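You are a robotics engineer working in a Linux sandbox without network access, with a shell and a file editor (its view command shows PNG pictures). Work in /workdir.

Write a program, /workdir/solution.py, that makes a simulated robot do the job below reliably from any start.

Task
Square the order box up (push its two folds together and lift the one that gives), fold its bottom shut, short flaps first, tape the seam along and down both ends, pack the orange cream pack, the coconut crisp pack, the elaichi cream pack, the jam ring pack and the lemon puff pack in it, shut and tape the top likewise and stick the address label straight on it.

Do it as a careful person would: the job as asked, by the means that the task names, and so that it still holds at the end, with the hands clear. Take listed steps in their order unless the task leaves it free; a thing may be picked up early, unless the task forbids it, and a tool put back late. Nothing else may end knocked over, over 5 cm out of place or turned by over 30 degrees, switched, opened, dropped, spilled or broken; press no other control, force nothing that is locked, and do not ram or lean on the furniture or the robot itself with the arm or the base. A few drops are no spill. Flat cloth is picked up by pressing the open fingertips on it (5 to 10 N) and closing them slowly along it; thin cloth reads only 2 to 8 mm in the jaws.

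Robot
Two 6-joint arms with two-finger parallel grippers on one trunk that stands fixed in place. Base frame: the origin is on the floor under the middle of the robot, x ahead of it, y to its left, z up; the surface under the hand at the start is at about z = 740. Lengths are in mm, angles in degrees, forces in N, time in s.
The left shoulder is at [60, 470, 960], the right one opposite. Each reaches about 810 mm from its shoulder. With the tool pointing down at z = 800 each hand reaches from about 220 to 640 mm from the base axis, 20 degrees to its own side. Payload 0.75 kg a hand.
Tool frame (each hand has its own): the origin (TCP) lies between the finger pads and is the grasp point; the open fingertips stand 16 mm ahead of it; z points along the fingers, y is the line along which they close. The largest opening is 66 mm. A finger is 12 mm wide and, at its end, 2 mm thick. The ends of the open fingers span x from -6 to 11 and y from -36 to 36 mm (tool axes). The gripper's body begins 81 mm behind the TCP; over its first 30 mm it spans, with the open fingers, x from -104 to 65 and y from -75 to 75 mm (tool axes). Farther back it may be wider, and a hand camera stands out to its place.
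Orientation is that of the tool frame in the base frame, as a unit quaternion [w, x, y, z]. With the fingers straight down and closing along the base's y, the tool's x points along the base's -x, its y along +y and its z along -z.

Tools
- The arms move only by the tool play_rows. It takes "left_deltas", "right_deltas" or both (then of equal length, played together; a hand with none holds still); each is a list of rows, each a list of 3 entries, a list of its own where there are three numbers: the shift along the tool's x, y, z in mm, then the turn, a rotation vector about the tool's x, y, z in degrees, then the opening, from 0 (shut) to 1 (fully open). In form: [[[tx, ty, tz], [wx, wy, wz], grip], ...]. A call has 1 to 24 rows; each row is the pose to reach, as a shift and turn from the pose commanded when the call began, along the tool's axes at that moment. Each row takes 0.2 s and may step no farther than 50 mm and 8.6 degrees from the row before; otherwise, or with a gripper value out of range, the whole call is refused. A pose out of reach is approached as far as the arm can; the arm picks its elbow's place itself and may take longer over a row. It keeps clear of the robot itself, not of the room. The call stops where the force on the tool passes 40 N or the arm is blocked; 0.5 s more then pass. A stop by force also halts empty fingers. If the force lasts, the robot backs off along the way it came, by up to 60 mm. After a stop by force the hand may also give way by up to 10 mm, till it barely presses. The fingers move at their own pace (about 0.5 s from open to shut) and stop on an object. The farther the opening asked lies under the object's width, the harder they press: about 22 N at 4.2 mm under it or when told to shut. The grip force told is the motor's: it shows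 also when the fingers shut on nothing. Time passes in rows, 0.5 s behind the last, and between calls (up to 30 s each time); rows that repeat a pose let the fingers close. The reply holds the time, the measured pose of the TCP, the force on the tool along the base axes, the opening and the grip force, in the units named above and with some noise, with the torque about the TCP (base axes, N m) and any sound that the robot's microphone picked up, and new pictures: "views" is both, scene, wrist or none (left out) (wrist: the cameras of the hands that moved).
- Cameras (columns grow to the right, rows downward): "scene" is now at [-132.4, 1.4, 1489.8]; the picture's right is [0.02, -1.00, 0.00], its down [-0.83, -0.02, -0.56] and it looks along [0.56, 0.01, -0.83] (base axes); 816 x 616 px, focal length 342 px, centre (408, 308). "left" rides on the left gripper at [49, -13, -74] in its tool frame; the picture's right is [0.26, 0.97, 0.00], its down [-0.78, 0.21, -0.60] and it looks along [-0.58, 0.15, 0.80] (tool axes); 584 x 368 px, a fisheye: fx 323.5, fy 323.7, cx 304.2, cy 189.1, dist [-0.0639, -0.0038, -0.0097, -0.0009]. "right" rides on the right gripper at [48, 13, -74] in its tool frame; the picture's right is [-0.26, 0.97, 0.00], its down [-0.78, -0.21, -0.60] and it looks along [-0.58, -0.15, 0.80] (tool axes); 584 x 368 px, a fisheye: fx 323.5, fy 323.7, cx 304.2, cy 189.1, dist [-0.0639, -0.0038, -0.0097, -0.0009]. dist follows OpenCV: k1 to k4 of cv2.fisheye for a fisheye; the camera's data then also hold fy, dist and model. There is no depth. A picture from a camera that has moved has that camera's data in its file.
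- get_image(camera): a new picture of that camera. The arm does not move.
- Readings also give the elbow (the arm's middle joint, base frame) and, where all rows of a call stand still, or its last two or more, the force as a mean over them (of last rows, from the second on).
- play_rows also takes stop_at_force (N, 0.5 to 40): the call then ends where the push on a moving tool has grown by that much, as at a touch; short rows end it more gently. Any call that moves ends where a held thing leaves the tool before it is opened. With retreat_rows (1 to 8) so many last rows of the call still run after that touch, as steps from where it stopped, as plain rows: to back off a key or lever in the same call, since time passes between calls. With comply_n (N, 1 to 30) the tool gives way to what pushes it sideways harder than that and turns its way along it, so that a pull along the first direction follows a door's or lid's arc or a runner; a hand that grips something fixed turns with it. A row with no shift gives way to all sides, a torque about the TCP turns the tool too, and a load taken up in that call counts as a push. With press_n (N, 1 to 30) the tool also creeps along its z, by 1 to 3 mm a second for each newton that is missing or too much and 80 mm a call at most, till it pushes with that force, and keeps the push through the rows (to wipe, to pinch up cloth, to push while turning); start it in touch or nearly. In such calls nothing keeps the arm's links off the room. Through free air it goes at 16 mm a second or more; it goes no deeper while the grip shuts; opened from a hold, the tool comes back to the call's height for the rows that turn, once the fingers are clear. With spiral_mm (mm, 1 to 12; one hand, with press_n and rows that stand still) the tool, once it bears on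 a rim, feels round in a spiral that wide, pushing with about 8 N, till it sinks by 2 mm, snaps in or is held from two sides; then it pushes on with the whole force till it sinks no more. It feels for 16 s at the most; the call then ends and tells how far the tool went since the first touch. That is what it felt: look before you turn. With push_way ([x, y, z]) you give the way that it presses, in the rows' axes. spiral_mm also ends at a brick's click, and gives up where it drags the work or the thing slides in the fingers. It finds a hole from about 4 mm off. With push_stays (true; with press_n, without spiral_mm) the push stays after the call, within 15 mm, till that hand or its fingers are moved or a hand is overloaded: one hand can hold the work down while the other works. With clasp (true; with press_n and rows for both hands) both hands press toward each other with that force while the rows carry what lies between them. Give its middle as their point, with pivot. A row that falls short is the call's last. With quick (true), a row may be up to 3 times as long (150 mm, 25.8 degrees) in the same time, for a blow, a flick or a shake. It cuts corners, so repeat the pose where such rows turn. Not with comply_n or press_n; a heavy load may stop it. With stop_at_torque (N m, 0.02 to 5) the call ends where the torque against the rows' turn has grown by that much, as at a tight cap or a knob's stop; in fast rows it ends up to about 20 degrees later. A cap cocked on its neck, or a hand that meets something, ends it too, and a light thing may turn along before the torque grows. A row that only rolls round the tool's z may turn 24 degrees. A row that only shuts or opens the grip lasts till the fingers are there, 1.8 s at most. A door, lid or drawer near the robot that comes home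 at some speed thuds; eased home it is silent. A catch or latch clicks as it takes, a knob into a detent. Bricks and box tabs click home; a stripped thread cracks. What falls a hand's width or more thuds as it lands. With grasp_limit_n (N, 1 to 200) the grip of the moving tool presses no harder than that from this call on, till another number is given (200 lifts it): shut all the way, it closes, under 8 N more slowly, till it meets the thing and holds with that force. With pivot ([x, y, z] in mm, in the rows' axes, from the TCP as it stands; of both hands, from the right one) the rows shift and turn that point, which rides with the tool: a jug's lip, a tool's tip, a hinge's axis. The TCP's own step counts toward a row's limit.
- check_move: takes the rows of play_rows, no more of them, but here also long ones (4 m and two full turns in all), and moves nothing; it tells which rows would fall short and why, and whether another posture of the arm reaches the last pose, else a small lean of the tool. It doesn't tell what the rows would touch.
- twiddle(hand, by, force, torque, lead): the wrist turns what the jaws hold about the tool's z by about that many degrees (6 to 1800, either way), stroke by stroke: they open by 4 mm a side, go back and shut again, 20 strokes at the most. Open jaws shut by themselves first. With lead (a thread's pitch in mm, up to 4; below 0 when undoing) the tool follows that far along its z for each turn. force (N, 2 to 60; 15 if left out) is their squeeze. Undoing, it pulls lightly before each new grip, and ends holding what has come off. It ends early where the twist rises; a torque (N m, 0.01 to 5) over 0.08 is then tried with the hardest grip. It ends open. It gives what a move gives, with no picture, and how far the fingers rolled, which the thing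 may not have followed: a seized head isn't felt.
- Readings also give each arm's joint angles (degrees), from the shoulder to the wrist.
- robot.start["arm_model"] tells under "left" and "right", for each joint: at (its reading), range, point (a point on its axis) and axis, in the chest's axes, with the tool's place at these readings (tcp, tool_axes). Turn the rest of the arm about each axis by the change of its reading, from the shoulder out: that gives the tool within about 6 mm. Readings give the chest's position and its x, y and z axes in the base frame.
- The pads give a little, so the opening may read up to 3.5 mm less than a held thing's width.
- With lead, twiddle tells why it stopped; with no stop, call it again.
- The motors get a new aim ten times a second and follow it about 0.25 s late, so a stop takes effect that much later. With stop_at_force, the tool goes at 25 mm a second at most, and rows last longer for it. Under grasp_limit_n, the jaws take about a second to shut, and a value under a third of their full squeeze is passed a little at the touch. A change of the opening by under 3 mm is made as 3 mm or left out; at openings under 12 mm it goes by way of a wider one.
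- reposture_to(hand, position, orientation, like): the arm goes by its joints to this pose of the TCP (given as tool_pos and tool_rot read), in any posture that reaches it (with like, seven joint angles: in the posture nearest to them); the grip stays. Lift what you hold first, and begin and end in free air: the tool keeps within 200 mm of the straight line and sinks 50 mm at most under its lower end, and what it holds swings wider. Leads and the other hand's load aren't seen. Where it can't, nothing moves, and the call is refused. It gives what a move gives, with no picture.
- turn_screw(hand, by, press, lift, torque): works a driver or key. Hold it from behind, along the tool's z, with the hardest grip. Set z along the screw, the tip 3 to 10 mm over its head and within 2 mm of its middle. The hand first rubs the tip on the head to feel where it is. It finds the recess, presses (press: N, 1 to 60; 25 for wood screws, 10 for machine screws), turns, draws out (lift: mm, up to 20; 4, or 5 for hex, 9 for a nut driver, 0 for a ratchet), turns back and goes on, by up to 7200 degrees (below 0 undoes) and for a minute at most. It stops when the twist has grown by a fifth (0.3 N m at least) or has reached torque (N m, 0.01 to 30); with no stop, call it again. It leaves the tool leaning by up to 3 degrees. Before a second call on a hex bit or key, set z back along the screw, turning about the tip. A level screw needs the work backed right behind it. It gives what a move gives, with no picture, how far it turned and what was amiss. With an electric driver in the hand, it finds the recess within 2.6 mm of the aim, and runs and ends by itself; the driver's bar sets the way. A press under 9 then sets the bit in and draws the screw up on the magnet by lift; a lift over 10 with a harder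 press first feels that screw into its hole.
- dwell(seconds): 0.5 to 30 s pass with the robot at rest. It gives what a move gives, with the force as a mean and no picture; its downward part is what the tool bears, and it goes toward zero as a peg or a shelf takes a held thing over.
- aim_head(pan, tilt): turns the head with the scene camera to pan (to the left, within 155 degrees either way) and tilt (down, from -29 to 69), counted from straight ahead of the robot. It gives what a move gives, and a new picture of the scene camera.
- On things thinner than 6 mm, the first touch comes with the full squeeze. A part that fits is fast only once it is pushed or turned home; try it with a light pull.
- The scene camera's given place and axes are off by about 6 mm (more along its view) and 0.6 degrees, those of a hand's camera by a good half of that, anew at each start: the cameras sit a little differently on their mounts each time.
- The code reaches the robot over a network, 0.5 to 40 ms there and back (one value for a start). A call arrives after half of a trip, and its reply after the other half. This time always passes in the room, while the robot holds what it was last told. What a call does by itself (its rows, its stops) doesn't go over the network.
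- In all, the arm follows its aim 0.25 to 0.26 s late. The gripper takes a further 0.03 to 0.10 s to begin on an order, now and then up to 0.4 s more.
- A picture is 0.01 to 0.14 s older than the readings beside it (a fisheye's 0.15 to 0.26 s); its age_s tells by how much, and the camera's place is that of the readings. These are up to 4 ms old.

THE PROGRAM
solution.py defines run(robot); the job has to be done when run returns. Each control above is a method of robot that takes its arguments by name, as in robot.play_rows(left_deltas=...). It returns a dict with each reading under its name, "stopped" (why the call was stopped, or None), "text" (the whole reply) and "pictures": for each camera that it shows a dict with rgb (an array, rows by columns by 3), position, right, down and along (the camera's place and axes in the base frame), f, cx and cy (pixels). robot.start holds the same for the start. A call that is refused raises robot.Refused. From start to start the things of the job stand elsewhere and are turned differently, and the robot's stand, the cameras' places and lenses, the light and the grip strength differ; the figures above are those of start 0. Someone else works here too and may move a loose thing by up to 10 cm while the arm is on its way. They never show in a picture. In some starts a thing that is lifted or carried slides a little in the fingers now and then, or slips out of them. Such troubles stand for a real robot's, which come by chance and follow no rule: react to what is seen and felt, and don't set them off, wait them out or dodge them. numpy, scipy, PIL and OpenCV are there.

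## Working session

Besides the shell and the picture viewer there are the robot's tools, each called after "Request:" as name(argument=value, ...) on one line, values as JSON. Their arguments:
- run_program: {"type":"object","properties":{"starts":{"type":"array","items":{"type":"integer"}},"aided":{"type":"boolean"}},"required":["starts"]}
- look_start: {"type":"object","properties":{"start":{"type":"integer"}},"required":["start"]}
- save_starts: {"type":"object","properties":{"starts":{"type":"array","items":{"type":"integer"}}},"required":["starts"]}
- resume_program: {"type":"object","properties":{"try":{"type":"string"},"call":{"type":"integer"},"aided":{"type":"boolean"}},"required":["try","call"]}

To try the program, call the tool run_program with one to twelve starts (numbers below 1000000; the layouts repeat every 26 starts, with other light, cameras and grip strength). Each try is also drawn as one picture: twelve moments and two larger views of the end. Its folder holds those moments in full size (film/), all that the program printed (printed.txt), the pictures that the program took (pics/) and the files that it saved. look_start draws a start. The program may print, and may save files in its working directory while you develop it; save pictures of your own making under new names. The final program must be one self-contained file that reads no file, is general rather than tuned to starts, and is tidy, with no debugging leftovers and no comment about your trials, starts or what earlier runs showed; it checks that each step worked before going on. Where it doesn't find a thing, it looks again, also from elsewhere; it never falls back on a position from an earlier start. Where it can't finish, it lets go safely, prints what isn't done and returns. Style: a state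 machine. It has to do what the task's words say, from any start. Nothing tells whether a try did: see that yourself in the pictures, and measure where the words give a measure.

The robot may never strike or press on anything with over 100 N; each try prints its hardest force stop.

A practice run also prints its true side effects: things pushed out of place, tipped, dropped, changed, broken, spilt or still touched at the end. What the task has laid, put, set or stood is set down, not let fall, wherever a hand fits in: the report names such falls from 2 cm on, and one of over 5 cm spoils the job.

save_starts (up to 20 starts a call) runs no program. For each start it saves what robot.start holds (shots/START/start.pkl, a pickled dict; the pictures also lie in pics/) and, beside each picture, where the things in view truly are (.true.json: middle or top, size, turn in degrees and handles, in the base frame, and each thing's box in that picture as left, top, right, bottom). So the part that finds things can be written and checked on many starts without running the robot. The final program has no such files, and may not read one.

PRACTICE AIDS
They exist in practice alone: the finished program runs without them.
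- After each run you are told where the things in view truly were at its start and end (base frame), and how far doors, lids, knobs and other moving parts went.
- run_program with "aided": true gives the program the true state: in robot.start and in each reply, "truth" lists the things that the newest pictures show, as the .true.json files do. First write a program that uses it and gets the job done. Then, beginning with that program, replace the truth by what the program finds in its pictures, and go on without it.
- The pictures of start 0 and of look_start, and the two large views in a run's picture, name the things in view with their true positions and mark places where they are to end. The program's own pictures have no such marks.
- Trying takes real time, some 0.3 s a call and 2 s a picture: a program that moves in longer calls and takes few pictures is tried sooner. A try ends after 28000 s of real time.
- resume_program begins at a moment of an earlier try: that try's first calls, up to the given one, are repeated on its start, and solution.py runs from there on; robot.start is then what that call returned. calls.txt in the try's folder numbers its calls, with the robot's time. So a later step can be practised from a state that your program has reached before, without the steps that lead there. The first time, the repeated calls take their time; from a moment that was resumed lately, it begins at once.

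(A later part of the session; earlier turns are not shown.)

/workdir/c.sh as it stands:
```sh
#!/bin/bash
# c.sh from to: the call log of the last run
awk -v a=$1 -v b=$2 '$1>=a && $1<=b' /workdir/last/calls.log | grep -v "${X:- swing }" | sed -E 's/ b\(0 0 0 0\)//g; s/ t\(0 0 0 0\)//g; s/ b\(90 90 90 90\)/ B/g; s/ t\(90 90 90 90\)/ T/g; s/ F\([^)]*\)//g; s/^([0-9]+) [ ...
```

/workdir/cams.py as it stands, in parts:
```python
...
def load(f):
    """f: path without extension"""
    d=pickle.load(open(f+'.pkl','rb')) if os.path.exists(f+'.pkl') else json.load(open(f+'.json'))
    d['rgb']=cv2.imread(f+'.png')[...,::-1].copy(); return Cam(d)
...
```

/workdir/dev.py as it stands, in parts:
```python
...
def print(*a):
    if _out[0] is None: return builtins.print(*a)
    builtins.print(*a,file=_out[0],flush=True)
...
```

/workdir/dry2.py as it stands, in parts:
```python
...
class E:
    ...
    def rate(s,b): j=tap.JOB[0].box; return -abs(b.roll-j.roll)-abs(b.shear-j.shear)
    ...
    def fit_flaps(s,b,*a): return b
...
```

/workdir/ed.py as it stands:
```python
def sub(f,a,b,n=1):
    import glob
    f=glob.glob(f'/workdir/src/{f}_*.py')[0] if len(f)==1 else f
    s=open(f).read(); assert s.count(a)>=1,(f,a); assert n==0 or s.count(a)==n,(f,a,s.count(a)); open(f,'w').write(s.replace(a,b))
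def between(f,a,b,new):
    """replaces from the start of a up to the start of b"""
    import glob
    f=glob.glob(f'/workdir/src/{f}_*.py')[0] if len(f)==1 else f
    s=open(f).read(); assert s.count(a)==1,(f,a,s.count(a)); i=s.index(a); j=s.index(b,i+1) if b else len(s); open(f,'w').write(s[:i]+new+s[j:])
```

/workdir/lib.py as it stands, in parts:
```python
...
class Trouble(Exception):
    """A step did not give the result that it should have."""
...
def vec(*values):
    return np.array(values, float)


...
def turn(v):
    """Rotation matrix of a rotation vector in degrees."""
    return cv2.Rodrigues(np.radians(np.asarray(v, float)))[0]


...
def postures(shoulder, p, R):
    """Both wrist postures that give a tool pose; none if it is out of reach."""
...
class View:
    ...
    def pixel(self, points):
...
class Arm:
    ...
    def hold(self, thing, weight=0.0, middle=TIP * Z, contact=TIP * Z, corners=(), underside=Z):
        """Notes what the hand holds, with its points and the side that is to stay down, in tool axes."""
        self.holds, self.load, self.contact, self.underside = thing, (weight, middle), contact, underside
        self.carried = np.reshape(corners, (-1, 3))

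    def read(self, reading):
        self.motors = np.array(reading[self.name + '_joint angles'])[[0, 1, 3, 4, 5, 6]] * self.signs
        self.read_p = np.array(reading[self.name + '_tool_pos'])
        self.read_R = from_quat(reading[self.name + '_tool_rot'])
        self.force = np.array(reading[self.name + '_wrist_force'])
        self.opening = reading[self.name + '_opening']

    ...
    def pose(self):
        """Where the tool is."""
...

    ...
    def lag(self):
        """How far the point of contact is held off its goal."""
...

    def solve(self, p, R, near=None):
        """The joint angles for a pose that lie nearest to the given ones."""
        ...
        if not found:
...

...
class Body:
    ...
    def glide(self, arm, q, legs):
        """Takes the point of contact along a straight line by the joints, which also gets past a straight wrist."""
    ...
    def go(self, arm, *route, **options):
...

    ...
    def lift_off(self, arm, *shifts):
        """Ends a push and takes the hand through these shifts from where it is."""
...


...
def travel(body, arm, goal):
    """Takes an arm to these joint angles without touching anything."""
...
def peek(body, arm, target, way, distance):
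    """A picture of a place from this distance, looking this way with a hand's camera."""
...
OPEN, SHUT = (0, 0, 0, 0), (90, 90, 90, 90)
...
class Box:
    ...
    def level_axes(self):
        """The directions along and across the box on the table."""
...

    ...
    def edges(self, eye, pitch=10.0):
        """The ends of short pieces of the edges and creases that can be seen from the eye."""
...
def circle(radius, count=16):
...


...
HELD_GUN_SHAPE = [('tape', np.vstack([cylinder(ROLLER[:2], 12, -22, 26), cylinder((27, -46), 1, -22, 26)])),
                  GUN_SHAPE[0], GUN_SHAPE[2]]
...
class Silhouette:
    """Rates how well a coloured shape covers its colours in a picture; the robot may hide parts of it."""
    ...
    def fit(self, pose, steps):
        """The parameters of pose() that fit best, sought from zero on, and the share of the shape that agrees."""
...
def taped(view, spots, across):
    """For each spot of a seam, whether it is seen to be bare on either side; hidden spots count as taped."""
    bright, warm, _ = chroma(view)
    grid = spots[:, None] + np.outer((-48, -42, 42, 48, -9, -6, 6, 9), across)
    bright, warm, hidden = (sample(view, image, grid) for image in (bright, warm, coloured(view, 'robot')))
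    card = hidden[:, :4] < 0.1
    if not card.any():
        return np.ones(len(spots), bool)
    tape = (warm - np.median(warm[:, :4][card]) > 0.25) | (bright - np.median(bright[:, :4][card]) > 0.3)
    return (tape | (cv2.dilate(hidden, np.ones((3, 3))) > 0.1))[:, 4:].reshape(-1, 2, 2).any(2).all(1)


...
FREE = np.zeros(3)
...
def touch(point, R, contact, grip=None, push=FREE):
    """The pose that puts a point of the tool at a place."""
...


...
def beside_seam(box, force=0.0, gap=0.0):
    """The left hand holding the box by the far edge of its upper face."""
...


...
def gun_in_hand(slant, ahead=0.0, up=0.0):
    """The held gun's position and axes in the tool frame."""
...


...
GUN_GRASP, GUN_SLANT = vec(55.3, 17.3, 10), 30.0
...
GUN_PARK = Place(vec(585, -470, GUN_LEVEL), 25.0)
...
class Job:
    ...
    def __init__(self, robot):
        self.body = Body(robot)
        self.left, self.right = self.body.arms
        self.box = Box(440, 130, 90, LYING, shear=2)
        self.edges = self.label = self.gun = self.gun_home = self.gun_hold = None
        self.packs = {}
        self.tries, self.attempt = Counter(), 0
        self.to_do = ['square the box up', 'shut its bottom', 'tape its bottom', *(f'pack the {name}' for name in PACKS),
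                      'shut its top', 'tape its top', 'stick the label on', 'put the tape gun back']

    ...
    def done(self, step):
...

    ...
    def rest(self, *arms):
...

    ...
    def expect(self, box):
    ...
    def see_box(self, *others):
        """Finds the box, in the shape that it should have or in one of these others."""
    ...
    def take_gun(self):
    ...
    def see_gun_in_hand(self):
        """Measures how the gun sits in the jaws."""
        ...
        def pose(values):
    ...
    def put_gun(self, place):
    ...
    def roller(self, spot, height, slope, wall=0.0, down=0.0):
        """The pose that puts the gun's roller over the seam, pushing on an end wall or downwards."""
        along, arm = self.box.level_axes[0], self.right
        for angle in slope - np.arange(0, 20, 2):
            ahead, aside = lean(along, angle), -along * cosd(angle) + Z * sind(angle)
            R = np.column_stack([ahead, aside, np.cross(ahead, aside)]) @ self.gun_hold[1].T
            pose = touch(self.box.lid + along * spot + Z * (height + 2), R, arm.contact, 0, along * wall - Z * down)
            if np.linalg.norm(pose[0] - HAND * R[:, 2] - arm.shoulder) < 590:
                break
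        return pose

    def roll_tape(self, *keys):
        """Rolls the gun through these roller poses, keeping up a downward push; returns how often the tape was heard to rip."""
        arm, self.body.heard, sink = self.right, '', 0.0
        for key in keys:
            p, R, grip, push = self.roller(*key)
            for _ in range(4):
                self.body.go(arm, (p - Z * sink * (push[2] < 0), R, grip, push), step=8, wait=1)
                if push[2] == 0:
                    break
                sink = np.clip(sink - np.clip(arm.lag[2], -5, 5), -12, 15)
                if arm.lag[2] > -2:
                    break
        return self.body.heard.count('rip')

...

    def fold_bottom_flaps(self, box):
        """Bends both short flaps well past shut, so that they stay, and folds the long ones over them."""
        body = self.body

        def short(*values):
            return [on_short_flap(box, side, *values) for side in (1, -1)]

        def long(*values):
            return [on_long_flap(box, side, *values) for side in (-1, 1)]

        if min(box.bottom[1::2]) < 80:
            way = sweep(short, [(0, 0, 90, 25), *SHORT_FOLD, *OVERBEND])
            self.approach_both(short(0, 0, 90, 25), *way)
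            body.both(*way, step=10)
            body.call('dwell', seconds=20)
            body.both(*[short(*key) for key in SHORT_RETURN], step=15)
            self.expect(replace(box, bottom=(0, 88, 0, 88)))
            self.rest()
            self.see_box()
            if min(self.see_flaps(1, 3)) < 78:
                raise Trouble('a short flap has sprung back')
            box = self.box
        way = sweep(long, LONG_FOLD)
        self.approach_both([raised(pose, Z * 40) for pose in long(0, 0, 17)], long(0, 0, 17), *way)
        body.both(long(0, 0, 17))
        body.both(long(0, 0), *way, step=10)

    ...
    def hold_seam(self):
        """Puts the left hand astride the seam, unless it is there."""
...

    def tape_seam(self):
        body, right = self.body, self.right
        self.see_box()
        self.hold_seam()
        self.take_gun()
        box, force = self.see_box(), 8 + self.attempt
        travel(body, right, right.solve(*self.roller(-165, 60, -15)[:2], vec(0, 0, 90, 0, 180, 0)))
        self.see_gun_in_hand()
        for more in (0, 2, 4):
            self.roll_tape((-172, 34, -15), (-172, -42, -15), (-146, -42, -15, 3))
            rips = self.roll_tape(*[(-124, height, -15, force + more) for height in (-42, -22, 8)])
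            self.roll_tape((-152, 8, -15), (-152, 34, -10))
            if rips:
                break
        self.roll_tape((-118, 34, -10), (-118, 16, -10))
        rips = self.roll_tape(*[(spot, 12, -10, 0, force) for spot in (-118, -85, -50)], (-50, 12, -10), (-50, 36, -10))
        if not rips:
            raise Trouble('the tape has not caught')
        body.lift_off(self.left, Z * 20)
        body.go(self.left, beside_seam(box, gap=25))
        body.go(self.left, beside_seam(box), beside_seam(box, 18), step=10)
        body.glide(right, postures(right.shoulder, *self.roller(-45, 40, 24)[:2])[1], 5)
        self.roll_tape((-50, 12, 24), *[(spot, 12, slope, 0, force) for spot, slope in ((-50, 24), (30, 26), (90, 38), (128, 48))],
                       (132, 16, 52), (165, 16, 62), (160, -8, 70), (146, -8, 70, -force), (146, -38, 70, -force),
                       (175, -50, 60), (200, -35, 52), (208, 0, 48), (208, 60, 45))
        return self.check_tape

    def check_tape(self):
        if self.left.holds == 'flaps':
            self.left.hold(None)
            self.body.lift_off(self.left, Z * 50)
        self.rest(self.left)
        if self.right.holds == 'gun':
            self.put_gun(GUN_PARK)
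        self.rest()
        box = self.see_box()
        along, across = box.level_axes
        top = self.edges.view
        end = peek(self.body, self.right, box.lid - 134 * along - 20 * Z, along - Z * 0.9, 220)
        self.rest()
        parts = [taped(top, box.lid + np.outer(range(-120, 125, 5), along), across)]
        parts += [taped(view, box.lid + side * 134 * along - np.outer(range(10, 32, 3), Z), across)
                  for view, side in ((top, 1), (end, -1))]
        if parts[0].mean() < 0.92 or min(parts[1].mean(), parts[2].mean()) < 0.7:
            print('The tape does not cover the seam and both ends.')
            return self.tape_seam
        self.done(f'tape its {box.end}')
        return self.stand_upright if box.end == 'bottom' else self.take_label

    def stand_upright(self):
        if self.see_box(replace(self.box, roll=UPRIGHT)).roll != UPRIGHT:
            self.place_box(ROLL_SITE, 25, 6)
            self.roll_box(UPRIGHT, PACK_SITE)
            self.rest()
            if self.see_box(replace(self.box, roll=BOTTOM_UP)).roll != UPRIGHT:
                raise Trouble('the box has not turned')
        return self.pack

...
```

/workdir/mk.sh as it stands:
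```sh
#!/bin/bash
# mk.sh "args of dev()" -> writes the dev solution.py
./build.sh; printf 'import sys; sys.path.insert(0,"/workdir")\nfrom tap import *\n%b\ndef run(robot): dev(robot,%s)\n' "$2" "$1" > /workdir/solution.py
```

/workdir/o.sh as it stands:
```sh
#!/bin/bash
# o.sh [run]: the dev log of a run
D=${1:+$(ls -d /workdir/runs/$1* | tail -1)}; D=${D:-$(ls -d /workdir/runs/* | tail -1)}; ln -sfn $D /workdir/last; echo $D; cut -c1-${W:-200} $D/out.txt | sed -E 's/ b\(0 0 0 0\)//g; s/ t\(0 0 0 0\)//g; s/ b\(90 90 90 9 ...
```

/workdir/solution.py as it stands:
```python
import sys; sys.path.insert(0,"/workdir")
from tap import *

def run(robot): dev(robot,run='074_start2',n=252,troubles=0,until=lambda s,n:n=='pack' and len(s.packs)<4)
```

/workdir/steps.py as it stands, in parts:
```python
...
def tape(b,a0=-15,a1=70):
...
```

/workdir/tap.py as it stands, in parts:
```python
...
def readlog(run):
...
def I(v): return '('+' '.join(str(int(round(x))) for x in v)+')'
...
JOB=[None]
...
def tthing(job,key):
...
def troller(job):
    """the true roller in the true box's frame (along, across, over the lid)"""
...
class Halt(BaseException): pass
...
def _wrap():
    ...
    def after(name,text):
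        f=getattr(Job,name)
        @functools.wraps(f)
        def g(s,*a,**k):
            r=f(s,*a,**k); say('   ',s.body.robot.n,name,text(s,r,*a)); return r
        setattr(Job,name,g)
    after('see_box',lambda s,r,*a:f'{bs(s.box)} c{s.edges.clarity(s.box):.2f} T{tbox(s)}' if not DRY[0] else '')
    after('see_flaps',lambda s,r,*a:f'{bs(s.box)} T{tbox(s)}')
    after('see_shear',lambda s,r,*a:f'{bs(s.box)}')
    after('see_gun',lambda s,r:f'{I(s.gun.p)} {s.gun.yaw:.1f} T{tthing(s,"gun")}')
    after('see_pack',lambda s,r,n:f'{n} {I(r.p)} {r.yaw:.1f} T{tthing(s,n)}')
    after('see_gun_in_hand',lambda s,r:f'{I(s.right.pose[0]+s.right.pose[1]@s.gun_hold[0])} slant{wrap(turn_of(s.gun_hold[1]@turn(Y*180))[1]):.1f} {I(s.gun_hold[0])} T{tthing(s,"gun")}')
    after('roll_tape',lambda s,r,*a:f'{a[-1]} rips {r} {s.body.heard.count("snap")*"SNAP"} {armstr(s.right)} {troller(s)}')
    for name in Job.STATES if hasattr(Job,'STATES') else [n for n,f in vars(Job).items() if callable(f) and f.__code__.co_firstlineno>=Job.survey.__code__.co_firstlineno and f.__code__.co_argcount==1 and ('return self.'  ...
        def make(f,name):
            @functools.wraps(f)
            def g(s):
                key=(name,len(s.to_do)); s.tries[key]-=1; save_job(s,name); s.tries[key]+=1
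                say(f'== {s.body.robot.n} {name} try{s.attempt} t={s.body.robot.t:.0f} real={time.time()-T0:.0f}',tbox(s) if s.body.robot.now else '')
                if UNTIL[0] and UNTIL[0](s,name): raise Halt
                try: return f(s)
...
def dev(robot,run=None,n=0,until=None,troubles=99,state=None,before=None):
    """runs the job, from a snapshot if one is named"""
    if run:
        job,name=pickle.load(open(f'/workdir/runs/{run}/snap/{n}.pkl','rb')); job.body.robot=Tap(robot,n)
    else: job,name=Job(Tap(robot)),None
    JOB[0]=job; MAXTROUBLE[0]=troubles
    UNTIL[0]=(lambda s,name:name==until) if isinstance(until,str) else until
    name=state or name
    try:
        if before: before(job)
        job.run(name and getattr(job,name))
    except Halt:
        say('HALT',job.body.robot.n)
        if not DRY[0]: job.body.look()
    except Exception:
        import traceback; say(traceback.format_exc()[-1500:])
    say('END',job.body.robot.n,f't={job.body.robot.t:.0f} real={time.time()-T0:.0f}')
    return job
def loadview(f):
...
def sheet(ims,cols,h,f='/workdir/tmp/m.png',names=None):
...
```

```bash
cd /workdir && python - <<'E'
from ed import *
between('h',"    def tape_seam(self):","    def check_tape",'''    def lay_tape(self, stretch, rips):
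        """Lays one stretch of tape, with the gun measured afresh and a harder push each time till it is heard to rip."""
        for force in (8, 10, 11):
            hover, *keys = stretch(force)
            self.roll_tape(hover)
            self.see_gun_in_hand()
            if self.roll_tape(hover, *keys) >= rips:
                return
        raise Trouble('the tape does not catch')

    def tape_seam(self):
        body, right = self.body, self.right
        self.see_box()
        self.hold_seam()
        self.take_gun()
        box = self.see_box()
        travel(body, right, right.solve(*self.roller(-172, 60, -15)[:2], vec(0, 0, 90, 0, 180, 0)))
        self.lay_tape(up_first_end, 1)
        self.lay_tape(onto_seam, 1)
        body.lift_off(self.left, Z * 20)
        body.go(self.left, beside_seam(box, gap=25))
        body.go(self.left, beside_seam(box), beside_seam(box, 18), step=10)
        body.glide(right, postures(right.shoulder, *self.roller(-50, 40, 24)[:2])[1], 5)
        self.lay_tape(along_seam, 3)
        self.lay_tape(down_last_end, 1)
        self.roll_tape((205, -20, 50), (208, 60, 45))
        return self.check_tape

''')
sub('h',"""

def run(robot):""",'''

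# The stretches of the tape. A key is where the roller is along and over the lid, the gun's slope, and its pushes.
def up_first_end(force):
    return [(-172, 34, -15), (-172, -42, -15), (-146, -42, -15, 3), *[(-124, height, -15, force) for height in (-42, -22, 8)],
            (-152, 8, -15), (-152, 34, -10)]


def onto_seam(force):
    return [(-118, 30, -10), (-118, 16, -10), *[(spot, 12, -10, 0, force) for spot in (-118, -85, -50)], (-50, 12, -10),
            (-50, 36, -10)]


def along_seam(force):
    pressing = [(spot, 12, slope, 0, force) for spot, slope in ((-55, 24), (-10, 25), (35, 27), (90, 38), (128, 48))]
    return [(-55, 30, 24), (-55, 16, 24), *pressing, (124, 14, 50), (124, 34, 50)]


def down_last_end(force):
    return [(172, 24, 60), (166, -4, 66), (146, -4, 68, -force), (146, -38, 68, -force), (176, -40, 60), (180, 0, 58)]


def run(robot):''')
sub('tap.py','''T{tthing(s,"gun")}')
    after('roll_tape\'''','''{I((s.right.pose[0]+s.right.pose[1]@s.right.contact-s.box.lid)@turn(Z*s.box.yaw))} {troller(s)}')
    after('roll_tape\'''')
E
./mk.sh "run='074_start2',n=252,troubles=0,until=lambda s,n:n=='pack' and len(s.packs)<4"; Q=1 python dry2.py 2 | tail -30
```

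```text
The box is packed, taped and labelled.
  !! 806 The box is packed, taped and labelled.
END 806 t=1537 real=9
LOW ('pitch', 'park_gun') (1, 'park_gun:1507/take_gun:1412/glide:344', ['(257 520 1106)', '(379 -334 819)'])
LOW ('hands', 'tape_seam') (13, 'tape_seam:1703/lay_tape:1686/roll_tape:1473', ['(381 19 844)', '(251 37 1039)'])
LOW ('pitch', 'tape_seam') (3, 'tape_seam:1702/glide:344', ['(381 19 844)', '(400 -153 1103)'])
LOW ('torque', 'tape_seam') (-105, 'tape_seam:1704/lay_tape:1686/roll_tape:1473', ['(381 19 844)', '(147 131 976)'])
LOW ('pitch', 'check_tape') (4, 'check_tape:1714/put_gun:1448', ['(254 519 1101)', '(580 -194 1210)'])
LOW ('feeder', 'take_label') (-20, 'take_label:1808', ['(254 519 1101)', '(641 -185 848)'])
LOW ('pitch', 'return_gun') (1, 'return_gun:1845/put_gun:1454/glide:344', ['(254 519 1101)', '(385 -331 828)'])
```

Request:
resume_program(try="074_start2", call=252, aided=true)

```text
start 2: the program ran to its end; ended at 566 s after 105 calls; force stops 0; side effects: order box back bottom is still touched; order gun is still touched; picture: runs/077_start2/film.png
truly, at the start (base frame, mm): order box middle [467.0, 104.0, 742.0], turned -82.0 degrees; orange cream pack middle [367.0, 371.0, 766.0], turned -84.0 degrees; order box inside top [420.0, 97.0, 833.0], turned -82.0 degrees; coconut crisp pack middle [431.0, 382.0, 766.0], turned -87.0 degrees; elaichi cream pack middle [495.0, 381.0, 766.0], turned -83.0 degrees; jam ring pack middle [558.0, 393.0, 766.0], turned -86.0 degrees; lemon puff pack middle [622.0, 392.0, 766.0], turned -84.0 degrees; address label middle [700.0, -188.0, 815.0], turned -91.0 degrees; order box back bottom flap middle [394.0, -88.0, 752.0], turned to 0.0 degrees (shut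 90.0, open 0.0); order box front bottom flap middle [369.0, 90.0, 742.0], turned to 0.0 degrees (shut 90.0, open 0.0); order box left bottom flap middle [367.0, 130.0, 749.0], turned to 0.0 degrees (shut 90.0, open 0.0); order box back wall middle [492.0, -74.0, 752.0], turned to 178.0 degrees (shut 90.0, open 0.0); order box left wall middle [461.0, 143.0, 749.0], turned to 2.0 degrees (shut 90.0, open 0.0); order tray middle [495.0, 384.0, 746.0], turned -85.0 degrees; order box back top flap middle [590.0, -60.0, 752.0], turned to 0.0 degrees (shut 90.0, open 0.0); order box front top flap middle [564.0, 118.0, 742.0], turned to 0.0 degrees (shut 90.0, open 0.0)
truly, at the end (base frame, mm): order box middle [347.0, -171.0, 884.0], turned -36.0 degrees; orange cream pack middle [367.0, 371.0, 766.0], turned -84.0 degrees; order box inside top [400.0, -96.0, 931.0], turned -36.0 degrees; coconut crisp pack middle [431.0, 382.0, 766.0], turned -87.0 degrees; elaichi cream pack middle [495.0, 381.0, 766.0], turned -83.0 degrees; jam ring pack middle [558.0, 393.0, 766.0], turned -86.0 degrees; lemon puff pack middle [622.0, 392.0, 766.0], turned -84.0 degrees; address label middle [700.0, -188.0, 815.0], turned -91.0 degrees; order box left bottom flap middle [328.0, -43.0, 933.0], turned to 89.9 degrees (shut 90.0, open 0.0); order box back bottom flap middle [422.0, -55.0, 937.0], turned to 90.2 degrees (shut 90.0, open 0.0); red tape gun middle [168.0, 70.0, 1035.0], turned -34.0 degrees; order box back wall middle [448.0, -18.0, 884.0], turned to 88.0 degrees (shut 90.0, open 0.0); order box left wall middle [290.0, -17.0, 884.0], turned to 92.0 degrees (shut 90.0, open 0.0); order box front bottom flap middle [373.0, -134.0, 937.0], turned to 90.0 degrees (shut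 90.0, open 0.0); order box left top flap middle [290.0, -17.0, 789.0], turned to -0.0 degrees (shut 90.0, open 0.0); order box right wall middle [505.0, -171.0, 884.0], turned to 92.0 degrees (shut 90.0, open 0.0)
truly, parts that move: order box back bottom flap turns from 90 (shut) to 0 (open) degrees: 0 at the start, 0 to 90.3 on the way, 90.2 at the end; order box front bottom flap turns from 90 (shut) to 0 (open) degrees: 0 at the start, 0 to 90.3 on the way, 90 at the end; order box left bottom flap turns from 90 (shut) to 0 (open) degrees: 0 at the start, 0 to 90 on the way, 89.9 at the end; order box back wall turns from 90 (shut) to 0 (open) degrees: 178 at the start, 88 to 178 on the way, 88 at the end; order box left wall turns from 90 (shut) to 0 (open) degrees: 2 at the start, 2 to 92 on the way, 92 at the end; order box back top flap turns from 90 (shut) to 0 (open) degrees: 0 at the start, 0 to 0 on the way, 0 at the end; order box front top flap turns from 90 (shut) to 0 (open) degrees: 0 at the start, 0 to 2.6 on the way, 1.9 at the end; order box left top flap turns from 90 (shut) to 0 (open) degrees: -0 at the start, -0 to -0 on the way, -0 at the end
```

```bash
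cd /workdir && ./o.sh; ./c.sh 275 335 | cut -c1-150
```

```text
/workdir/runs/077_start2
== 252 tape_seam try0 t=428 real=0 [400.5 -96.4 yaw144.4 r180 s92 B t(2 0 0 0)]
    254 see_box [393.7 -93.8 yaw144.0 r180 s90 B] c0.18 T[400.4 -96.3 yaw144.4 r180 s92 B t(2 0 0 0)]
    256 see_gun (588 -463 768) 23.0 T?
    269 see_box [393.2 -94.0 yaw144.0 r180 s90 B] c0.17 T[400.1 -96.3 yaw144.4 r180 s92 B t(2 0 0 0)]
    274 roll_tape (-172, 34, -15) rips 0  R(605 -233 1153) push(0 -1 2) o22 TR(-161 -12 34) box(400 -96 145)
    276 see_gun_in_hand (604 -238 1092) slant35.0 (-52 17 27) (-169 -13 30) TR(-161 -13 34) box(400 -96 144)
    284 roll_tape (-152, 34, -10) rips 3  R(576 -218 1164) push(-1 0 1) o22 TR(-165 -17 28) box(399 -97 144)
    285 roll_tape (-118, 30, -10) rips 0  R(548 -199 1156) push(1 1 2) o22 TR(-128 -13 21) box(399 -97 144)
    287 see_gun_in_hand (550 -207 1094) slant38.8 (-52 17 31) (-119 -9 25) TR(-128 -15 21) box(399 -97 144)
    294 roll_tape (-50, 36, -10) rips 4  R(495 -158 1168) push(0 0 0) o22 TR(-57 1 34) box(400 -97 144)
    303 roll_tape (-55, 30, 24) rips 0  R(399 -87 1163) push(-1 -1 3) o22 TR(-48 6 27) box(400 -96 144)
    305 see_gun_in_hand (428 -119 1109) slant36.5 (-57 17 35) (-52 6 20) TR(-48 7 28) box(400 -97 144)
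    328 roll_tape (124, 34, 50) rips 5  R(183 65 1131) push(0 0 3) o22 TR(136 3 37) box(400 -96 144)
    329 roll_tape (172, 24, 60) rips 0  R(125 108 1098) push(-1 -1 1) o22 TR(181 1 30) box(400 -96 144)
    331 see_gun_in_hand (165 66 1084) slant41.0 (-51 17 26) (184 -7 29) TR(181 -1 30) box(400 -96 144)
    337 roll_tape (180, 0, 58) rips 0  R(132 110 1070) push(1 1 3) o22 TR(213 32 -28) box(400 -96 144)
    338 roll_tape (172, 24, 60) rips 0  R(137 109 1094) push(-1 -3 2) o22 TR(203 29 0) box(400 -96 144)
    340 see_gun_in_hand (163 53 1080) slant27.0 (-59 17 13) (183 48 26) TR(203 31 1) box(400 -96 144)
    346 roll_tape (180, 0, 58) rips 0 SNAP R(132 113 1072) push(1 1 2) o23 TR(216 -8 -34) box(400 -96 144)
    347 roll_tape (172, 24, 60) rips 0  R(135 112 1091) push(0 1 3) o23 TR(210 -10 -12) box(400 -96 144)
    349 see_gun_in_hand (173 69 1076) slant28.5 (-55 17 15) (181 -6 19) TR(209 -9 -11) box(400 -96 144)
    355 roll_tape (180, 0, 58) rips 0  R(132 110 1071) push(1 0 2) o24 TR(222 0 -40) box(400 -96 144)
  !! at tape_seam:1704/lay_tape:1688
  !! 355 the tape does not catch
HALT 355
END 357 t=566 real=110
276 see_gun_in_hand:1431 look scene
277 roll_tape:1473 R(605 -237 1156) lag(0 -1 -3) push(-1 -1 2) o22   TR(-164 -1 37) box(400 -96 144)
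278 roll_tape:1473 R(604 -237 1080) lag(-1 1 -3) push(-1 -1 1) o22   TR(-164 -1 -39) box(400 -96 144)
279 roll_tape:1473 R(582 -221 1079) lag(-3 2 -3) push(-3 1 1) o22   TR(-144 0 -43) box(400 -96 144)
280 roll_tape:1473 R(559 -200 1080) lag(-13 12 0) push(-6 2 2) o25  {'heard': 'rip'} TR(-144 -7 -55) box(399 -97 144)
281 roll_tape:1473 R(559 -198 1100) lag(-13 12 -1) push(-4 3 2) o25  {'heard': 'rip'} TR(-142 -5 -35) box(399 -97 144)
282 roll_tape:1473 R(558 -198 1133) lag(-13 13 2) push(-4 3 2) o25  {'heard': 'rip'} TR(-141 -6 -1) box(399 -97 144)
283 roll_tape:1473 R(589 -226 1134) lag(0 2 1) push(-1 0 -1) o22   TR(-160 -20 4) box(399 -97 144)
284 roll_tape:1473 R(576 -218 1164) lag(2 -2 -1) push(-1 0 1) o22   TR(-165 -17 28) box(399 -97 144)
285 roll_tape:1473 R(548 -199 1156) lag(-1 -3 -5) push(1 1 2) o22   TR(-128 -13 21) box(399 -97 144)
287 see_gun_in_hand:1431 look scene
288 roll_tape:1473 R(550 -198 1163) lag(1 -3 -1) push(1 1 -1) o22   TR(-129 -5 27) box(399 -97 144)
289 roll_tape:1473 R(548 -197 1148) lag(0 1 0) push(-1 0 0) o22  {'heard': 'rip'} TR(-125 -6 14) box(399 -97 144)
290 roll_tape:1473 R(547 -197 1148) lag(0 0 2) push(-1 0 -9) o22   TR(-124 -4 13) box(400 -97 144)
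291 roll_tape:1473 R(523 -184 1147) lag(5 -9 -1) push(0 2 -8) o22  {'heard': 'rip'} TR(-100 3 11) box(400 -97 144)
292 roll_tape:1473 R(496 -163 1147) lag(6 -9 0) push(0 2 -9) o22  {'heard': 'rip'} TR(-66 5 12) box(400 -97 144)
293 roll_tape:1473 R(492 -159 1147) lag(0 -4 1) push(1 1 -1) o22  {'heard': 'rip'} TR(-55 5 12) box(400 -97 144)
294 roll_tape:1473 R(495 -158 1168) lag(2 -2 -1) push(0 0 0) o22   TR(-57 1 34) box(400 -97 144)
295 lift_off:395 L(315 -42 973) lag(0 0 -8) push(-2 3 5) o48   TR(-57 2 34) box(400 -96 144)
296 tape_seam:1700 L(380 17 984) lag(1 1 1) push(0 0 0) o8   TR(-57 2 34) box(400 -96 144)
297 tape_seam:1701 L(379 18 953) lag(0 2 -5) push(-1 1 -14) o8   TR(-58 1 34) box(400 -96 144)
303 roll_tape:1473 R(399 -87 1163) lag(-6 3 -6) push(-1 -1 3) o22   TR(-48 6 27) box(400 -96 144)
305 see_gun_in_hand:1431 look scene
306 roll_tape:1473 R(396 -90 1171) lag(-6 1 -5) push(1 1 2) o22   TR(-49 4 36) box(400 -97 144)
307 roll_tape:1473 R(396 -89 1157) lag(-5 1 -5) push(0 0 2) o22   TR(-49 4 22) box(400 -96 144)
308 roll_tape:1473 R(396 -91 1147) lag(-8 0 -11) push(-2 -2 -1) o22   TR(-45 5 11) box(400 -96 144)
309 roll_tape:1473 R(395 -91 1147) lag(-8 1 -6) push(1 0 -5) o22   TR(-46 5 11) box(400 -96 144)
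310 roll_tape:1473 R(394 -91 1147) lag(-6 3 -1) push(1 0 -8) o22   TR(-47 6 11) box(400 -96 144)
311 roll_tape:1473 R(361 -62 1139) lag(1 -2 -6) push(-3 -2 -3) o22  {'heard': 'rip'} TR(-24 3 11) box(400 -96 144)
312 roll_tape:1473 R(356 -58 1136) lag(1 1 -4) push(-2 -3 -6) o23   TR(-24 1 11) box(400 -96 144)
313 roll_tape:1473 R(356 -58 1136) lag(1 1 -4) push(-2 -3 -7) o23   TR(-24 1 11) box(400 -96 144)
314 roll_tape:1473 R(356 -58 1136) lag(1 1 -4) push(-2 -3 -7) o23   TR(-23 2 11) box(400 -96 144)
315 roll_tape:1473 R(319 -31 1134) lag(3 -3 -4) push(-2 -2 -5) o23  {'heard': 'rip'} TR(16 4 11) box(400 -96 144)
316 roll_tape:1473 R(319 -31 1134) lag(3 -3 -4) push(-2 -2 -5) o23   TR(17 2 11) box(400 -96 144)
317 roll_tape:1473 R(319 -31 1134) lag(3 -3 -4) push(-2 -2 -5) o23   TR(17 2 11) box(400 -96 144)
318 roll_tape:1473 R(319 -31 1134) lag(3 -2 -4) push(-2 -2 -5) o23   TR(17 2 11) box(400 -96 144)
319 roll_tape:1473 R(243 23 1117) lag(-1 0 -7) push(-2 -1 -5) o23  {'heard': 'rip, rip'} TR(80 4 12) box(400 -96 144)
320 roll_tape:1473 R(243 23 1117) lag(-1 0 -7) push(-1 -1 -5) o23   TR(80 4 12) box(400 -96 144)
321 roll_tape:1473 R(243 23 1117) lag(-1 0 -7) push(-2 -1 -5) o23   TR(80 4 12) box(400 -96 144)
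322 roll_tape:1473 R(243 23 1117) lag(-2 0 -7) push(-2 -2 -5) o23   TR(80 4 12) box(400 -96 144)
323 roll_tape:1473 R(188 63 1095) lag(-3 0 -9) push(-1 -1 -4) o23  {'heard': 'rip'} TR(122 4 11) box(400 -96 144)
324 roll_tape:1473 R(188 63 1095) lag(-3 0 -9) push(-1 -1 -4) o23   TR(122 4 11) box(400 -96 144)
325 roll_tape:1473 R(188 63 1095) lag(-3 0 -9) push(-1 -1 -4) o23   TR(122 4 11) box(400 -96 144)
326 roll_tape:1473 R(188 63 1096) lag(-3 0 -9) push(-1 -1 -4) o23   TR(124 3 10) box(400 -96 144)
327 roll_tape:1473 R(186 65 1115) lag(-1 3 -2) push(-2 -2 1) o22   TR(130 -1 24) box(400 -96 144)
328 roll_tape:1473 R(183 65 1131) lag(-6 2 -7) push(0 0 3) o22   TR(136 3 37) box(400 -96 144)
329 roll_tape:1473 R(125 108 1098) lag(-2 2 -3) push(-1 -1 1) o22   TR(181 1 30) box(400 -96 144)
331 see_gun_in_hand:1431 look scene
332 roll_tape:1473 R(137 109 1088) lag(-6 2 -10) push(0 0 3) o22   TR(176 8 19) box(400 -96 144)
333 roll_tape:1473 R(134 112 1045) lag(0 0 -5) push(-1 -1 2) o22   TR(165 8 -2) box(400 -96 144)
334 roll_tape:1473 R(149 103 1047) lag(5 1 7) push(4 -8 -1) o22   TR(147 14 3) box(400 -96 144)
335 roll_tape:1473 R(137 107 1021) lag(3 5 29) push(8 -8 -9) o22   TR(146 12 2) box(400 -96 144)
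```

```bash
cd /workdir && python - <<'E'
from ed import *
between('h',"    def lay_tape(self","    def stand_upright",'''    def lay_tape(self, stretch, rips):
        """Lays a stretch that is still bare, with the gun measured afresh; if too little is heard, once more and harder."""
        for force in (8, 10) if stretch in self.bare else ():
            hover, *keys = stretch(force)
            self.roll_tape(hover)
            self.see_gun_in_hand()
            if self.roll_tape(hover, *keys) >= rips:
                return

    def tape_seam(self):
        body, right = self.body, self.right
        self.see_box()
        self.hold_seam()
        self.take_gun()
        box = self.see_box()
        travel(body, right, right.solve(*self.roller(-172, 60, -15)[:2], vec(0, 0, 90, 0, 180, 0)))
        self.lay_tape(up_first_end, 1)
        self.lay_tape(onto_seam, 1)
        self.roll_tape((-50, 36, -10))
        body.lift_off(self.left, Z * 20)
        body.go(self.left, beside_seam(box, gap=25))
        body.go(self.left, beside_seam(box), beside_seam(box, 18), step=10)
        body.glide(right, postures(right.shoulder, *self.roller(-50, 40, 24)[:2])[1], 5)
        self.lay_tape(along_seam, 3)
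        self.roll_tape((124, 36, 50))
        self.lay_tape(down_last_end, 1)
        self.roll_tape((208, 30, 48), (208, 70, 45))
        return self.check_tape

    def check_tape(self):
        if self.left.holds == 'flaps':
            self.left.hold(None)
            self.body.lift_off(self.left, Z * 50)
        self.rest(self.left)
        if self.right.holds == 'gun':
            self.put_gun(GUN_PARK)
        self.rest()
        if not self.flaps_are_down():
            print('The flaps have sprung open.')
            self.to_do.insert(0, f'shut its {self.box.end}')
            return self.shut_flaps
        box, top = self.box, self.edges.view
        along, across = box.level_axes
        end = peek(self.body, self.right, box.lid - 134 * along - 20 * Z, along - Z * 0.9, 220)
        self.rest()
        down = np.outer(range(12, 42, 3), -Z)
        spots = {up_first_end: (end, box.lid - 134 * along + down), down_last_end: (top, box.lid + 134 * along + down),
                 onto_seam: (top, box.lid + np.outer(range(-118, -45, 4), along)),
                 along_seam: (top, box.lid + np.outer(range(-46, 120, 4), along))}
        self.bare = [stretch for stretch, (view, points) in spots.items() if np.count_nonzero(~taped(view, points, across)) > 1]
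        if self.bare:
            print('Tape is missing:', ', '.join(stretch.__name__.replace('_', ' ') for stretch in self.bare))
            return self.tape_seam
        self.done(f'tape its {box.end}')
        return self.stand_upright if box.end == 'bottom' else self.take_label

''')
between('h',"        box = self.see_box()\n        ajar =","    def fold_bottom_flaps",'''        if not self.flaps_are_down():
            self.left.hold(None)
            raise Trouble('the long flaps have not gone down')
        self.done(f'shut its {box.end}')
        self.bare = [up_first_end, onto_seam, along_seam, down_last_end]
        return self.tape_seam

    def flaps_are_down(self):
        end = self.box.end
        box = self.see_box(replace(self.box, **{end: (50, 88, 50, 88)}))
        shut, ajar = replace(box, **{end: SHUT}), self.edges.fit_flaps(box, end, (0, 2), range(30, 96, 3))
        down = self.edges.rate(ajar) < self.edges.rate(shut) + 8 or min(getattr(ajar, end)) > 81
        self.expect(shut if down else ajar)
        return down

''')
sub('h',"        self.packs = {}\n","        self.packs, self.bare = {}, []\n")
sub('h',"""                sink = np.clip(sink - np.clip(arm.lag[2], -5, 5), -12, 15)
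                if arm.lag[2] > -2:
""","""                before, sink = sink, np.clip(sink - np.clip(arm.lag[2], -5, 5), -12, 15)
                if sink < before + 2:
""")
sub('h',"""[(172, 24, 60), (166, -4, 66), (146, -4, 68, -force), (146, -38, 68, -force), (176, -40, 60), (180, 0, 58)]""",
"""[(172, 24, 60), (166, -18, 66), (146, -18, 68, -force), (146, -40, 68, -force), (176, -40, 60), (180, 0, 58)]""")
sub('h',"""            pose = touch(self.box.lid + along * spot + Z * (height + 2), R, arm.contact, 0, along * wall - Z * down)
""","""            pose = touch(point, R, arm.contact, 0, along * wall - Z * down)
""")
sub('h',"""        along, arm = self.box.level_axes[0], self.right
""","""        (along, across), arm = self.box.level_axes, self.right
        point = self.box.lid + along * spot + across * 0.6 * wall + Z * (height + 2)
""")
sub('f','"""For each spot of a seam, whether it is seen to be bare on either side; hidden spots count as taped."""','"""For each spot of a seam, whether there is tape on both its sides; hidden spots count as taped."""')
sub('tap.py',"    JOB[0]=job; MAXTROUBLE","    if not hasattr(job,'bare'): job.bare=[up_first_end, onto_seam, along_seam, down_last_end]\n    JOB[0]=job; MAXTROUBLE")
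E
./mk.sh "run='074_start2',n=252,troubles=0,until=lambda s,n:n=='pack' and len(s.packs)<4"; Q=1 python dry2.py 2 | tail -8
```

```text
END 810 t=1541 real=9
LOW ('pitch', 'park_gun') (1, 'park_gun:1508/take_gun:1412/glide:344', ['(257 520 1106)', '(379 -334 819)'])
LOW ('hands', 'tape_seam') (10, 'tape_seam:1712/lay_tape:1693/roll_tape:1474', ['(384 16 932)', '(198 112 1030)'])
LOW ('pitch', 'tape_seam') (3, 'tape_seam:1709/glide:344', ['(381 19 844)', '(400 -153 1103)'])
LOW ('torque', 'tape_seam') (-106, 'tape_seam:1712/lay_tape:1693/roll_tape:1474', ['(381 19 844)', '(147 132 962)'])
LOW ('pitch', 'check_tape') (4, 'check_tape:1722/put_gun:1448', ['(254 519 1101)', '(581 -195 1215)'])
LOW ('feeder', 'take_label') (-20, 'take_label:1821', ['(254 519 1101)', '(641 -185 848)'])
LOW ('pitch', 'return_gun') (1, 'return_gun:1858/put_gun:1454/glide:344', ['(254 519 1101)', '(385 -331 828)'])
```

Request:
resume_program(try="074_start2", call=252, aided=true)

```text
start 2: the program ran to its end; ended at 596 s after 122 calls; force stops 1, the hardest at 40 N; side effects: order box front bottom is still touched; picture: runs/078_start2/film.png
truly, at the start (base frame, mm): order box middle [467.0, 104.0, 742.0], turned -82.0 degrees; orange cream pack middle [367.0, 371.0, 766.0], turned -84.0 degrees; order box inside top [420.0, 97.0, 833.0], turned -82.0 degrees; coconut crisp pack middle [431.0, 382.0, 766.0], turned -87.0 degrees; elaichi cream pack middle [495.0, 381.0, 766.0], turned -83.0 degrees; jam ring pack middle [558.0, 393.0, 766.0], turned -86.0 degrees; lemon puff pack middle [622.0, 392.0, 766.0], turned -84.0 degrees; address label middle [700.0, -188.0, 815.0], turned -91.0 degrees; order box back bottom flap middle [394.0, -88.0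, 752.0], turned to 0.0 degrees (shut 90.0, open 0.0); order box front bottom flap middle [369.0, 90.0, 742.0], turned to 0.0 degrees (shut 90.0, open 0.0); order box left bottom flap middle [367.0, 130.0, 749.0], turned to 0.0 degrees (shut 90.0, open 0.0); order box back wall middle [492.0, -74.0, 752.0], turned to 178.0 degrees (shut 90.0, open 0.0); order box left wall middle [461.0, 143.0, 749.0], turned to 2.0 degrees (shut 90.0, open 0.0); order tray middle [495.0, 384.0, 746.0], turned -85.0 degrees; order box back top flap middle [590.0, -60.0, 752.0], turned to 0.0 degrees (shut 90.0, open 0.0); order box front top flap middle [564.0, 118.0, 742.0], turned to 0.0 degrees (shut 90.0, open 0.0)
truly, at the end (base frame, mm): order box middle [354.0, -164.0, 884.0], turned -35.0 degrees; orange cream pack middle [367.0, 371.0, 766.0], turned -84.0 degrees; order box inside top [406.0, -89.0, 931.0], turned -35.0 degrees; coconut crisp pack middle [431.0, 382.0, 766.0], turned -87.0 degrees; elaichi cream pack middle [495.0, 381.0, 766.0], turned -83.0 degrees; address label middle [700.0, -188.0, 815.0], turned -91.0 degrees; order box right bottom flap middle [473.0, -138.0, 933.0], turned to 90.0 degrees (shut 90.0, open 0.0); order box left bottom flap middle [334.0, -37.0, 933.0], turned to 90.0 degrees (shut 90.0, open 0.0); order box left wall middle [296.0, -12.0, 884.0], turned to 92.0 degrees (shut 90.0, open 0.0); order box front bottom flap middle [380.0, -127.0, 937.0], turned to 90.3 degrees (shut 90.0, open 0.0); order box right wall middle [512.0, -163.0, 884.0], turned to 92.0 degrees (shut 90.0, open 0.0); order box back bottom flap middle [428.0, -48.0, 937.0], turned to 90.2 degrees (shut 90.0, open 0.0); order box back wall middle [454.0,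 -10.0, 884.0], turned to 88.0 degrees (shut 90.0, open 0.0); order box right top flap middle [512.0, -163.0, 789.0], turned to 0.1 degrees (shut 90.0, open 0.0); order box left top flap middle [296.0, -12.0, 789.0], turned to -0.0 degrees (shut 90.0, open 0.0); order box front top flap middle [353.0, -166.0, 785.0], turned to -2.1 degrees (shut 90.0, open 0.0)
truly, parts that move: order box back bottom flap turns from 90 (shut) to 0 (open) degrees: 0 at the start, 0 to 90.3 on the way, 90.2 at the end; order box front bottom flap turns from 90 (shut) to 0 (open) degrees: 0 at the start, 0 to 90.3 on the way, 90.3 at the end; order box left bottom flap turns from 90 (shut) to 0 (open) degrees: 0 at the start, 0 to 90 on the way, 90 at the end; order box back wall turns from 90 (shut) to 0 (open) degrees: 178 at the start, 88 to 178 on the way, 88 at the end; order box left wall turns from 90 (shut) to 0 (open) degrees: 2 at the start, 2 to 92 on the way, 92 at the end; order box back top flap turns from 90 (shut) to 0 (open) degrees: 0 at the start, 0 to 0 on the way, 0 at the end; order box front top flap turns from 90 (shut) to 0 (open) degrees: 0 at the start, -4 to 3.2 on the way, -2.1 at the end; order box left top flap turns from 90 (shut) to 0 (open) degrees: -0 at the start, -0 to -0 on the way, -0 at the end
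The flaps have sprung open.
```

```bash
cd /workdir && ./o.sh; ./c.sh 322 335 | cut -c1-150
```

```text
/workdir/runs/078_start2
== 252 tape_seam try0 t=428 real=0 [400.5 -96.4 yaw144.4 r180 s92 B t(2 0 0 0)]
    254 see_box [393.7 -93.8 yaw144.0 r180 s90 B] c0.18 T[400.4 -96.3 yaw144.4 r180 s92 B t(2 0 0 0)]
    256 see_gun (588 -463 768) 23.0 T?
    269 see_box [393.2 -93.8 yaw144.0 r180 s90 B] c0.17 T[400.1 -96.4 yaw144.4 r180 s92 B]
    274 roll_tape (-172, 34, -15) rips 0  R(605 -233 1152) push(0 0 2) o22 TR(-157 -8 33) box(400 -96 144)
    276 see_gun_in_hand (602 -239 1090) slant34.0 (-54 17 26) (-168 -8 28) TR(-157 -9 33) box(400 -96 144)
    284 roll_tape (-152, 34, -10) rips 4  R(578 -217 1167) push(0 0 0) o22 TR(-165 -14 30) box(398 -97 144)
    285 roll_tape (-118, 30, -10) rips 0  R(549 -198 1158) push(1 1 2) o22 TR(-129 -12 20) box(398 -97 144)
    287 see_gun_in_hand (549 -207 1089) slant34.8 (-59 17 32) (-118 -1 19) TR(-129 -12 20) box(399 -97 144)
    297 roll_tape (-50, 36, -10) rips 2  R(493 -156 1176) push(0 -1 1) o21 TR(-55 -4 36) box(398 -97 144)
    298 roll_tape (-50, 36, -10) rips 0  R(493 -156 1176) push(0 -1 1) o21 TR(-55 -4 36) box(398 -97 144)
    307 roll_tape (-55, 30, 24) rips 0  R(397 -87 1170) push(-1 -1 4) o21 TR(-52 1 31) box(399 -96 144)
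    309 see_gun_in_hand (425 -120 1112) slant34.5 (-63 17 31) (-49 4 23) TR(-52 1 31) box(399 -96 144)
    321 roll_tape (124, 34, 50) rips 6 SNAP R(184 70 1134) push(0 0 3) o21 TR(133 -1 37) box(399 -96 144)
    322 roll_tape (124, 36, 50) rips 0  R(184 69 1136) push(0 0 3) o21 TR(134 -2 39) box(399 -96 144)
    323 roll_tape (172, 24, 60) rips 0  R(125 114 1100) push(-1 -2 1) o21 TR(179 -3 32) box(399 -96 144)
    325 see_gun_in_hand (165 71 1085) slant40.5 (-53 17 23) (187 -16 30) TR(180 -7 31) box(399 -96 144)
    331 roll_tape (180, 0, 58) rips 1  R(134 112 1071) push(0 0 3) o20 TR(191 29 -13) box(403 -94 145)
    333 roll_tape (208, 70, 45) rips 0 SNAP R(168 90 1193) push(0 -2 2) o20 TR(223 24 61) box(403 -94 145)
== 333 check_tape try0 t=539 real=90 [402.8 -94.2 yaw145.0 r180 s92 B]
REFUSED reposture_to it found no way there; nothing moved (-8 -3 0 107 66 26 -91)
    356 see_box [395.8 -92.6 yaw144.8 r180 s90 B] c0.19 T[402.1 -93.8 yaw145.6 r180 s90 B]
  !! 356 The flaps have sprung open.
== 356 shut_flaps try1 t=565 real=109 [402.1 -93.8 yaw145.6 r180 s90 b(90 90 66 90)]
    358 see_box [395.8 -92.6 yaw144.9 r180 s90 b(84 90 66 90)] c0.18 T[402.1 -93.8 yaw145.6 r180 s90 b(90 90 66 90)]
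    358 see_flaps [396.0 -92.6 yaw144.9 r180 s90 b(84 102 66 45)] T[402.1 -93.8 yaw145.6 r180 s90 b(90 102 66 45)]
  !! at shut_flaps:1591/fold_bottom_flaps:1630/both:387/move:365/_play:379
  !! 371 stopped in row 14 (right hand): the force on the tool passed its limit at 40 N (the readings are from after the stop); the commanded pose is now the measured one
HALT 371
END 373 t=596 real=130
322 roll_tape:1474 R(184 69 1136) lag(-7 3 -7) push(0 0 3) o21   TR(134 -2 39) box(399 -96 144)
323 roll_tape:1474 R(125 114 1100) lag(-2 3 -3) push(-1 -2 1) o21   TR(179 -3 32) box(399 -96 144)
325 see_gun_in_hand:1431 look scene
326 roll_tape:1474 R(138 111 1088) lag(-6 2 -10) push(0 0 3) o21   TR(171 12 19) box(399 -96 144)
327 roll_tape:1474 R(134 115 1031) lag(-1 2 -6) push(-1 -2 2) o21   TR(161 10 -18) box(399 -96 144)
328 roll_tape:1474 R(146 109 1030) lag(-4 4 -2) push(6 -7 1) o20  {'heard': 'rip'} TR(152 20 -22) box(401 -95 144)
329 roll_tape:1474 R(145 111 1008) lag(-2 4 4) push(7 -7 -1) o20   TR(152 19 -39) box(403 -94 145)
330 roll_tape:1474 R(135 114 1026) lag(-4 2 -6) push(-1 -1 2) o20   TR(184 25 -51) box(403 -94 145)
331 roll_tape:1474 R(134 112 1071) lag(-7 1 -8) push(0 0 3) o20   TR(191 29 -13) box(403 -94 145)
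332 roll_tape:1474 R(132 113 1129) lag(-8 3 -3) push(0 -1 2) o20   TR(223 26 21) box(403 -94 145)
333 roll_tape:1474 R(168 90 1193) lag(-6 5 -3) push(0 -2 2) o20  {'heard': 'snap'} TR(223 24 61) box(403 -94 145)
334 lift_off:395 L(381 18 1007) lag(1 2 -1) push(0 0 1) o8   TR(223 23 62) box(403 -94 145)
```

```bash
cd /workdir && cat > tmp/g3.py <<'E'
import sys; sys.path.insert(0,'/workdir')
from tap import *
job,_=pickle.load(open('runs/074_start2/snap/252.pkl','rb'))
ims=[]
for run,ns in (('078_start2',(276,287,309,325)),('077_start2',(276,287,305,331))):
  L={e['n']:e['r'] for e in readlog(run)}
  for n in ns:
    v=loadview(f'runs/{run}/p/{n}_scene.png'); job.right.read(L[n-1]); p,R=job.right.pose
    g=[t for k,t in v.truth.items() if 'gun' in k][0]; c=np.array(g['centre']); h=np.array(g['handles'][0])
    def pose(values):
        middle, axes = gun_in_hand(GUN_SLANT + 2 + values[0], *values[1:])
        return p + R @ middle, R @ axes
    S=Silhouette(v,HELD_GUN_SHAPE,*pose(FREE),0.5); val,share=S.fit(pose,vec(4,4,2)); P,A=pose(val)
    print(n,val,round(share,2),'true c,h in tool',(c-p)@R,(h-p)@R,'| fit',(P-p)@R,(P+A@vec(-93,-17.5,0)-p)@R,'o',job.right.opening)
    u=v.pixel(P+np.vstack([x for _,x in HELD_GUN_SHAPE])@A.T); m=u.mean(0).astype(int); a=np.maximum(m-(130,130),0)
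    im=cv2.resize(v.rgb[a[1]:a[1]+260,a[0]:a[0]+260],None,fx=2,fy=2,interpolation=cv2.INTER_CUBIC)
    for col,pts in HELD_GUN_SHAPE:
        u=(v.pixel(P+pts@A.T)-a+.5)*2-.5; cv2.polylines(im,[cv2.convexHull(np.rint(u).astype(np.int32))],True,(0,255,255),1)
    for q in (c,h): cv2.circle(im,tuple(((v.pixel(q)-a+.5)*2-.5).astype(int).tolist()),3,(0,255,0),-1)
    for q in (P,P+A@vec(-93,-17.5,0)): cv2.circle(im,tuple(((v.pixel(q)-a+.5)*2-.5).astype(int).tolist()),3,(0,0,255),-1)
    ims.append(im)
sheet(ims[:4],4,400)
E
python tmp/g3.py
```

```text
276 [ 2.  11.  -1.5] 0.42 true c,h in tool [-50.6  15.6  26.4] [ 27.    0.2 -27.2] | fit [-59.7  17.3  30. ] [ 17.4  -0.2 -22. ] o 21.8
287 [ 2.8 18.5 -3. ] 0.37 true c,h in tool [-51.1  22.7  30.9] [ 19.9  -2.6 -26.3] | fit [-64.6  17.3  36.3] [ 11.8  -0.2 -16.7] o 21.8
309 [ 2.5 21.  -0.1] 0.24 true c,h in tool [-56.6  20.1  28.8] [ 17.5  -3.2 -25.6] | fit [-68.5  17.3  35.1] [  8.2  -0.2 -17.6] o 21.0
325 [8.5 2.  6.6] 0.41 true c,h in tool [-57.8  17.   28.6] [ 16.2  -6.1 -26.2] | fit [-54.4  17.3  24.6] [ 16.3  -0.2 -35.8] o 21.0
276 [ 3.   9.5 -2.5] 0.43 true c,h in tool [-48.   16.5  27.8] [ 28.5  -0.4 -26.8] | fit [-57.4  17.3  31. ] [ 18.8  -0.2 -22.3] o 21.8
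287 [ 6.8 11.2 -1.4] 0.34 true c,h in tool [-48.2  21.6  32.2] [ 21.4  -3.1 -27. ] | fit [-57.3  17.3  34.9] [ 15.2  -0.2 -23.3] o 22.0
305 [ 4.5 18.2 -4.5] 0.29 true c,h in tool [-51.2  18.2  30.1] [ 22.5  -2.6 -26. ] | fit [-62.4  17.3  39.3] [ 12.4  -0.2 -16. ] o 21.8
331 [ 9.  -1.5  4.2] 0.39 true c,h in tool [-52.9  16.6  29.8] [ 21.   -5.6 -26.6] | fit [-50.   17.3  24.5] [ 20.2  -0.2 -36.5] o 21.8
```

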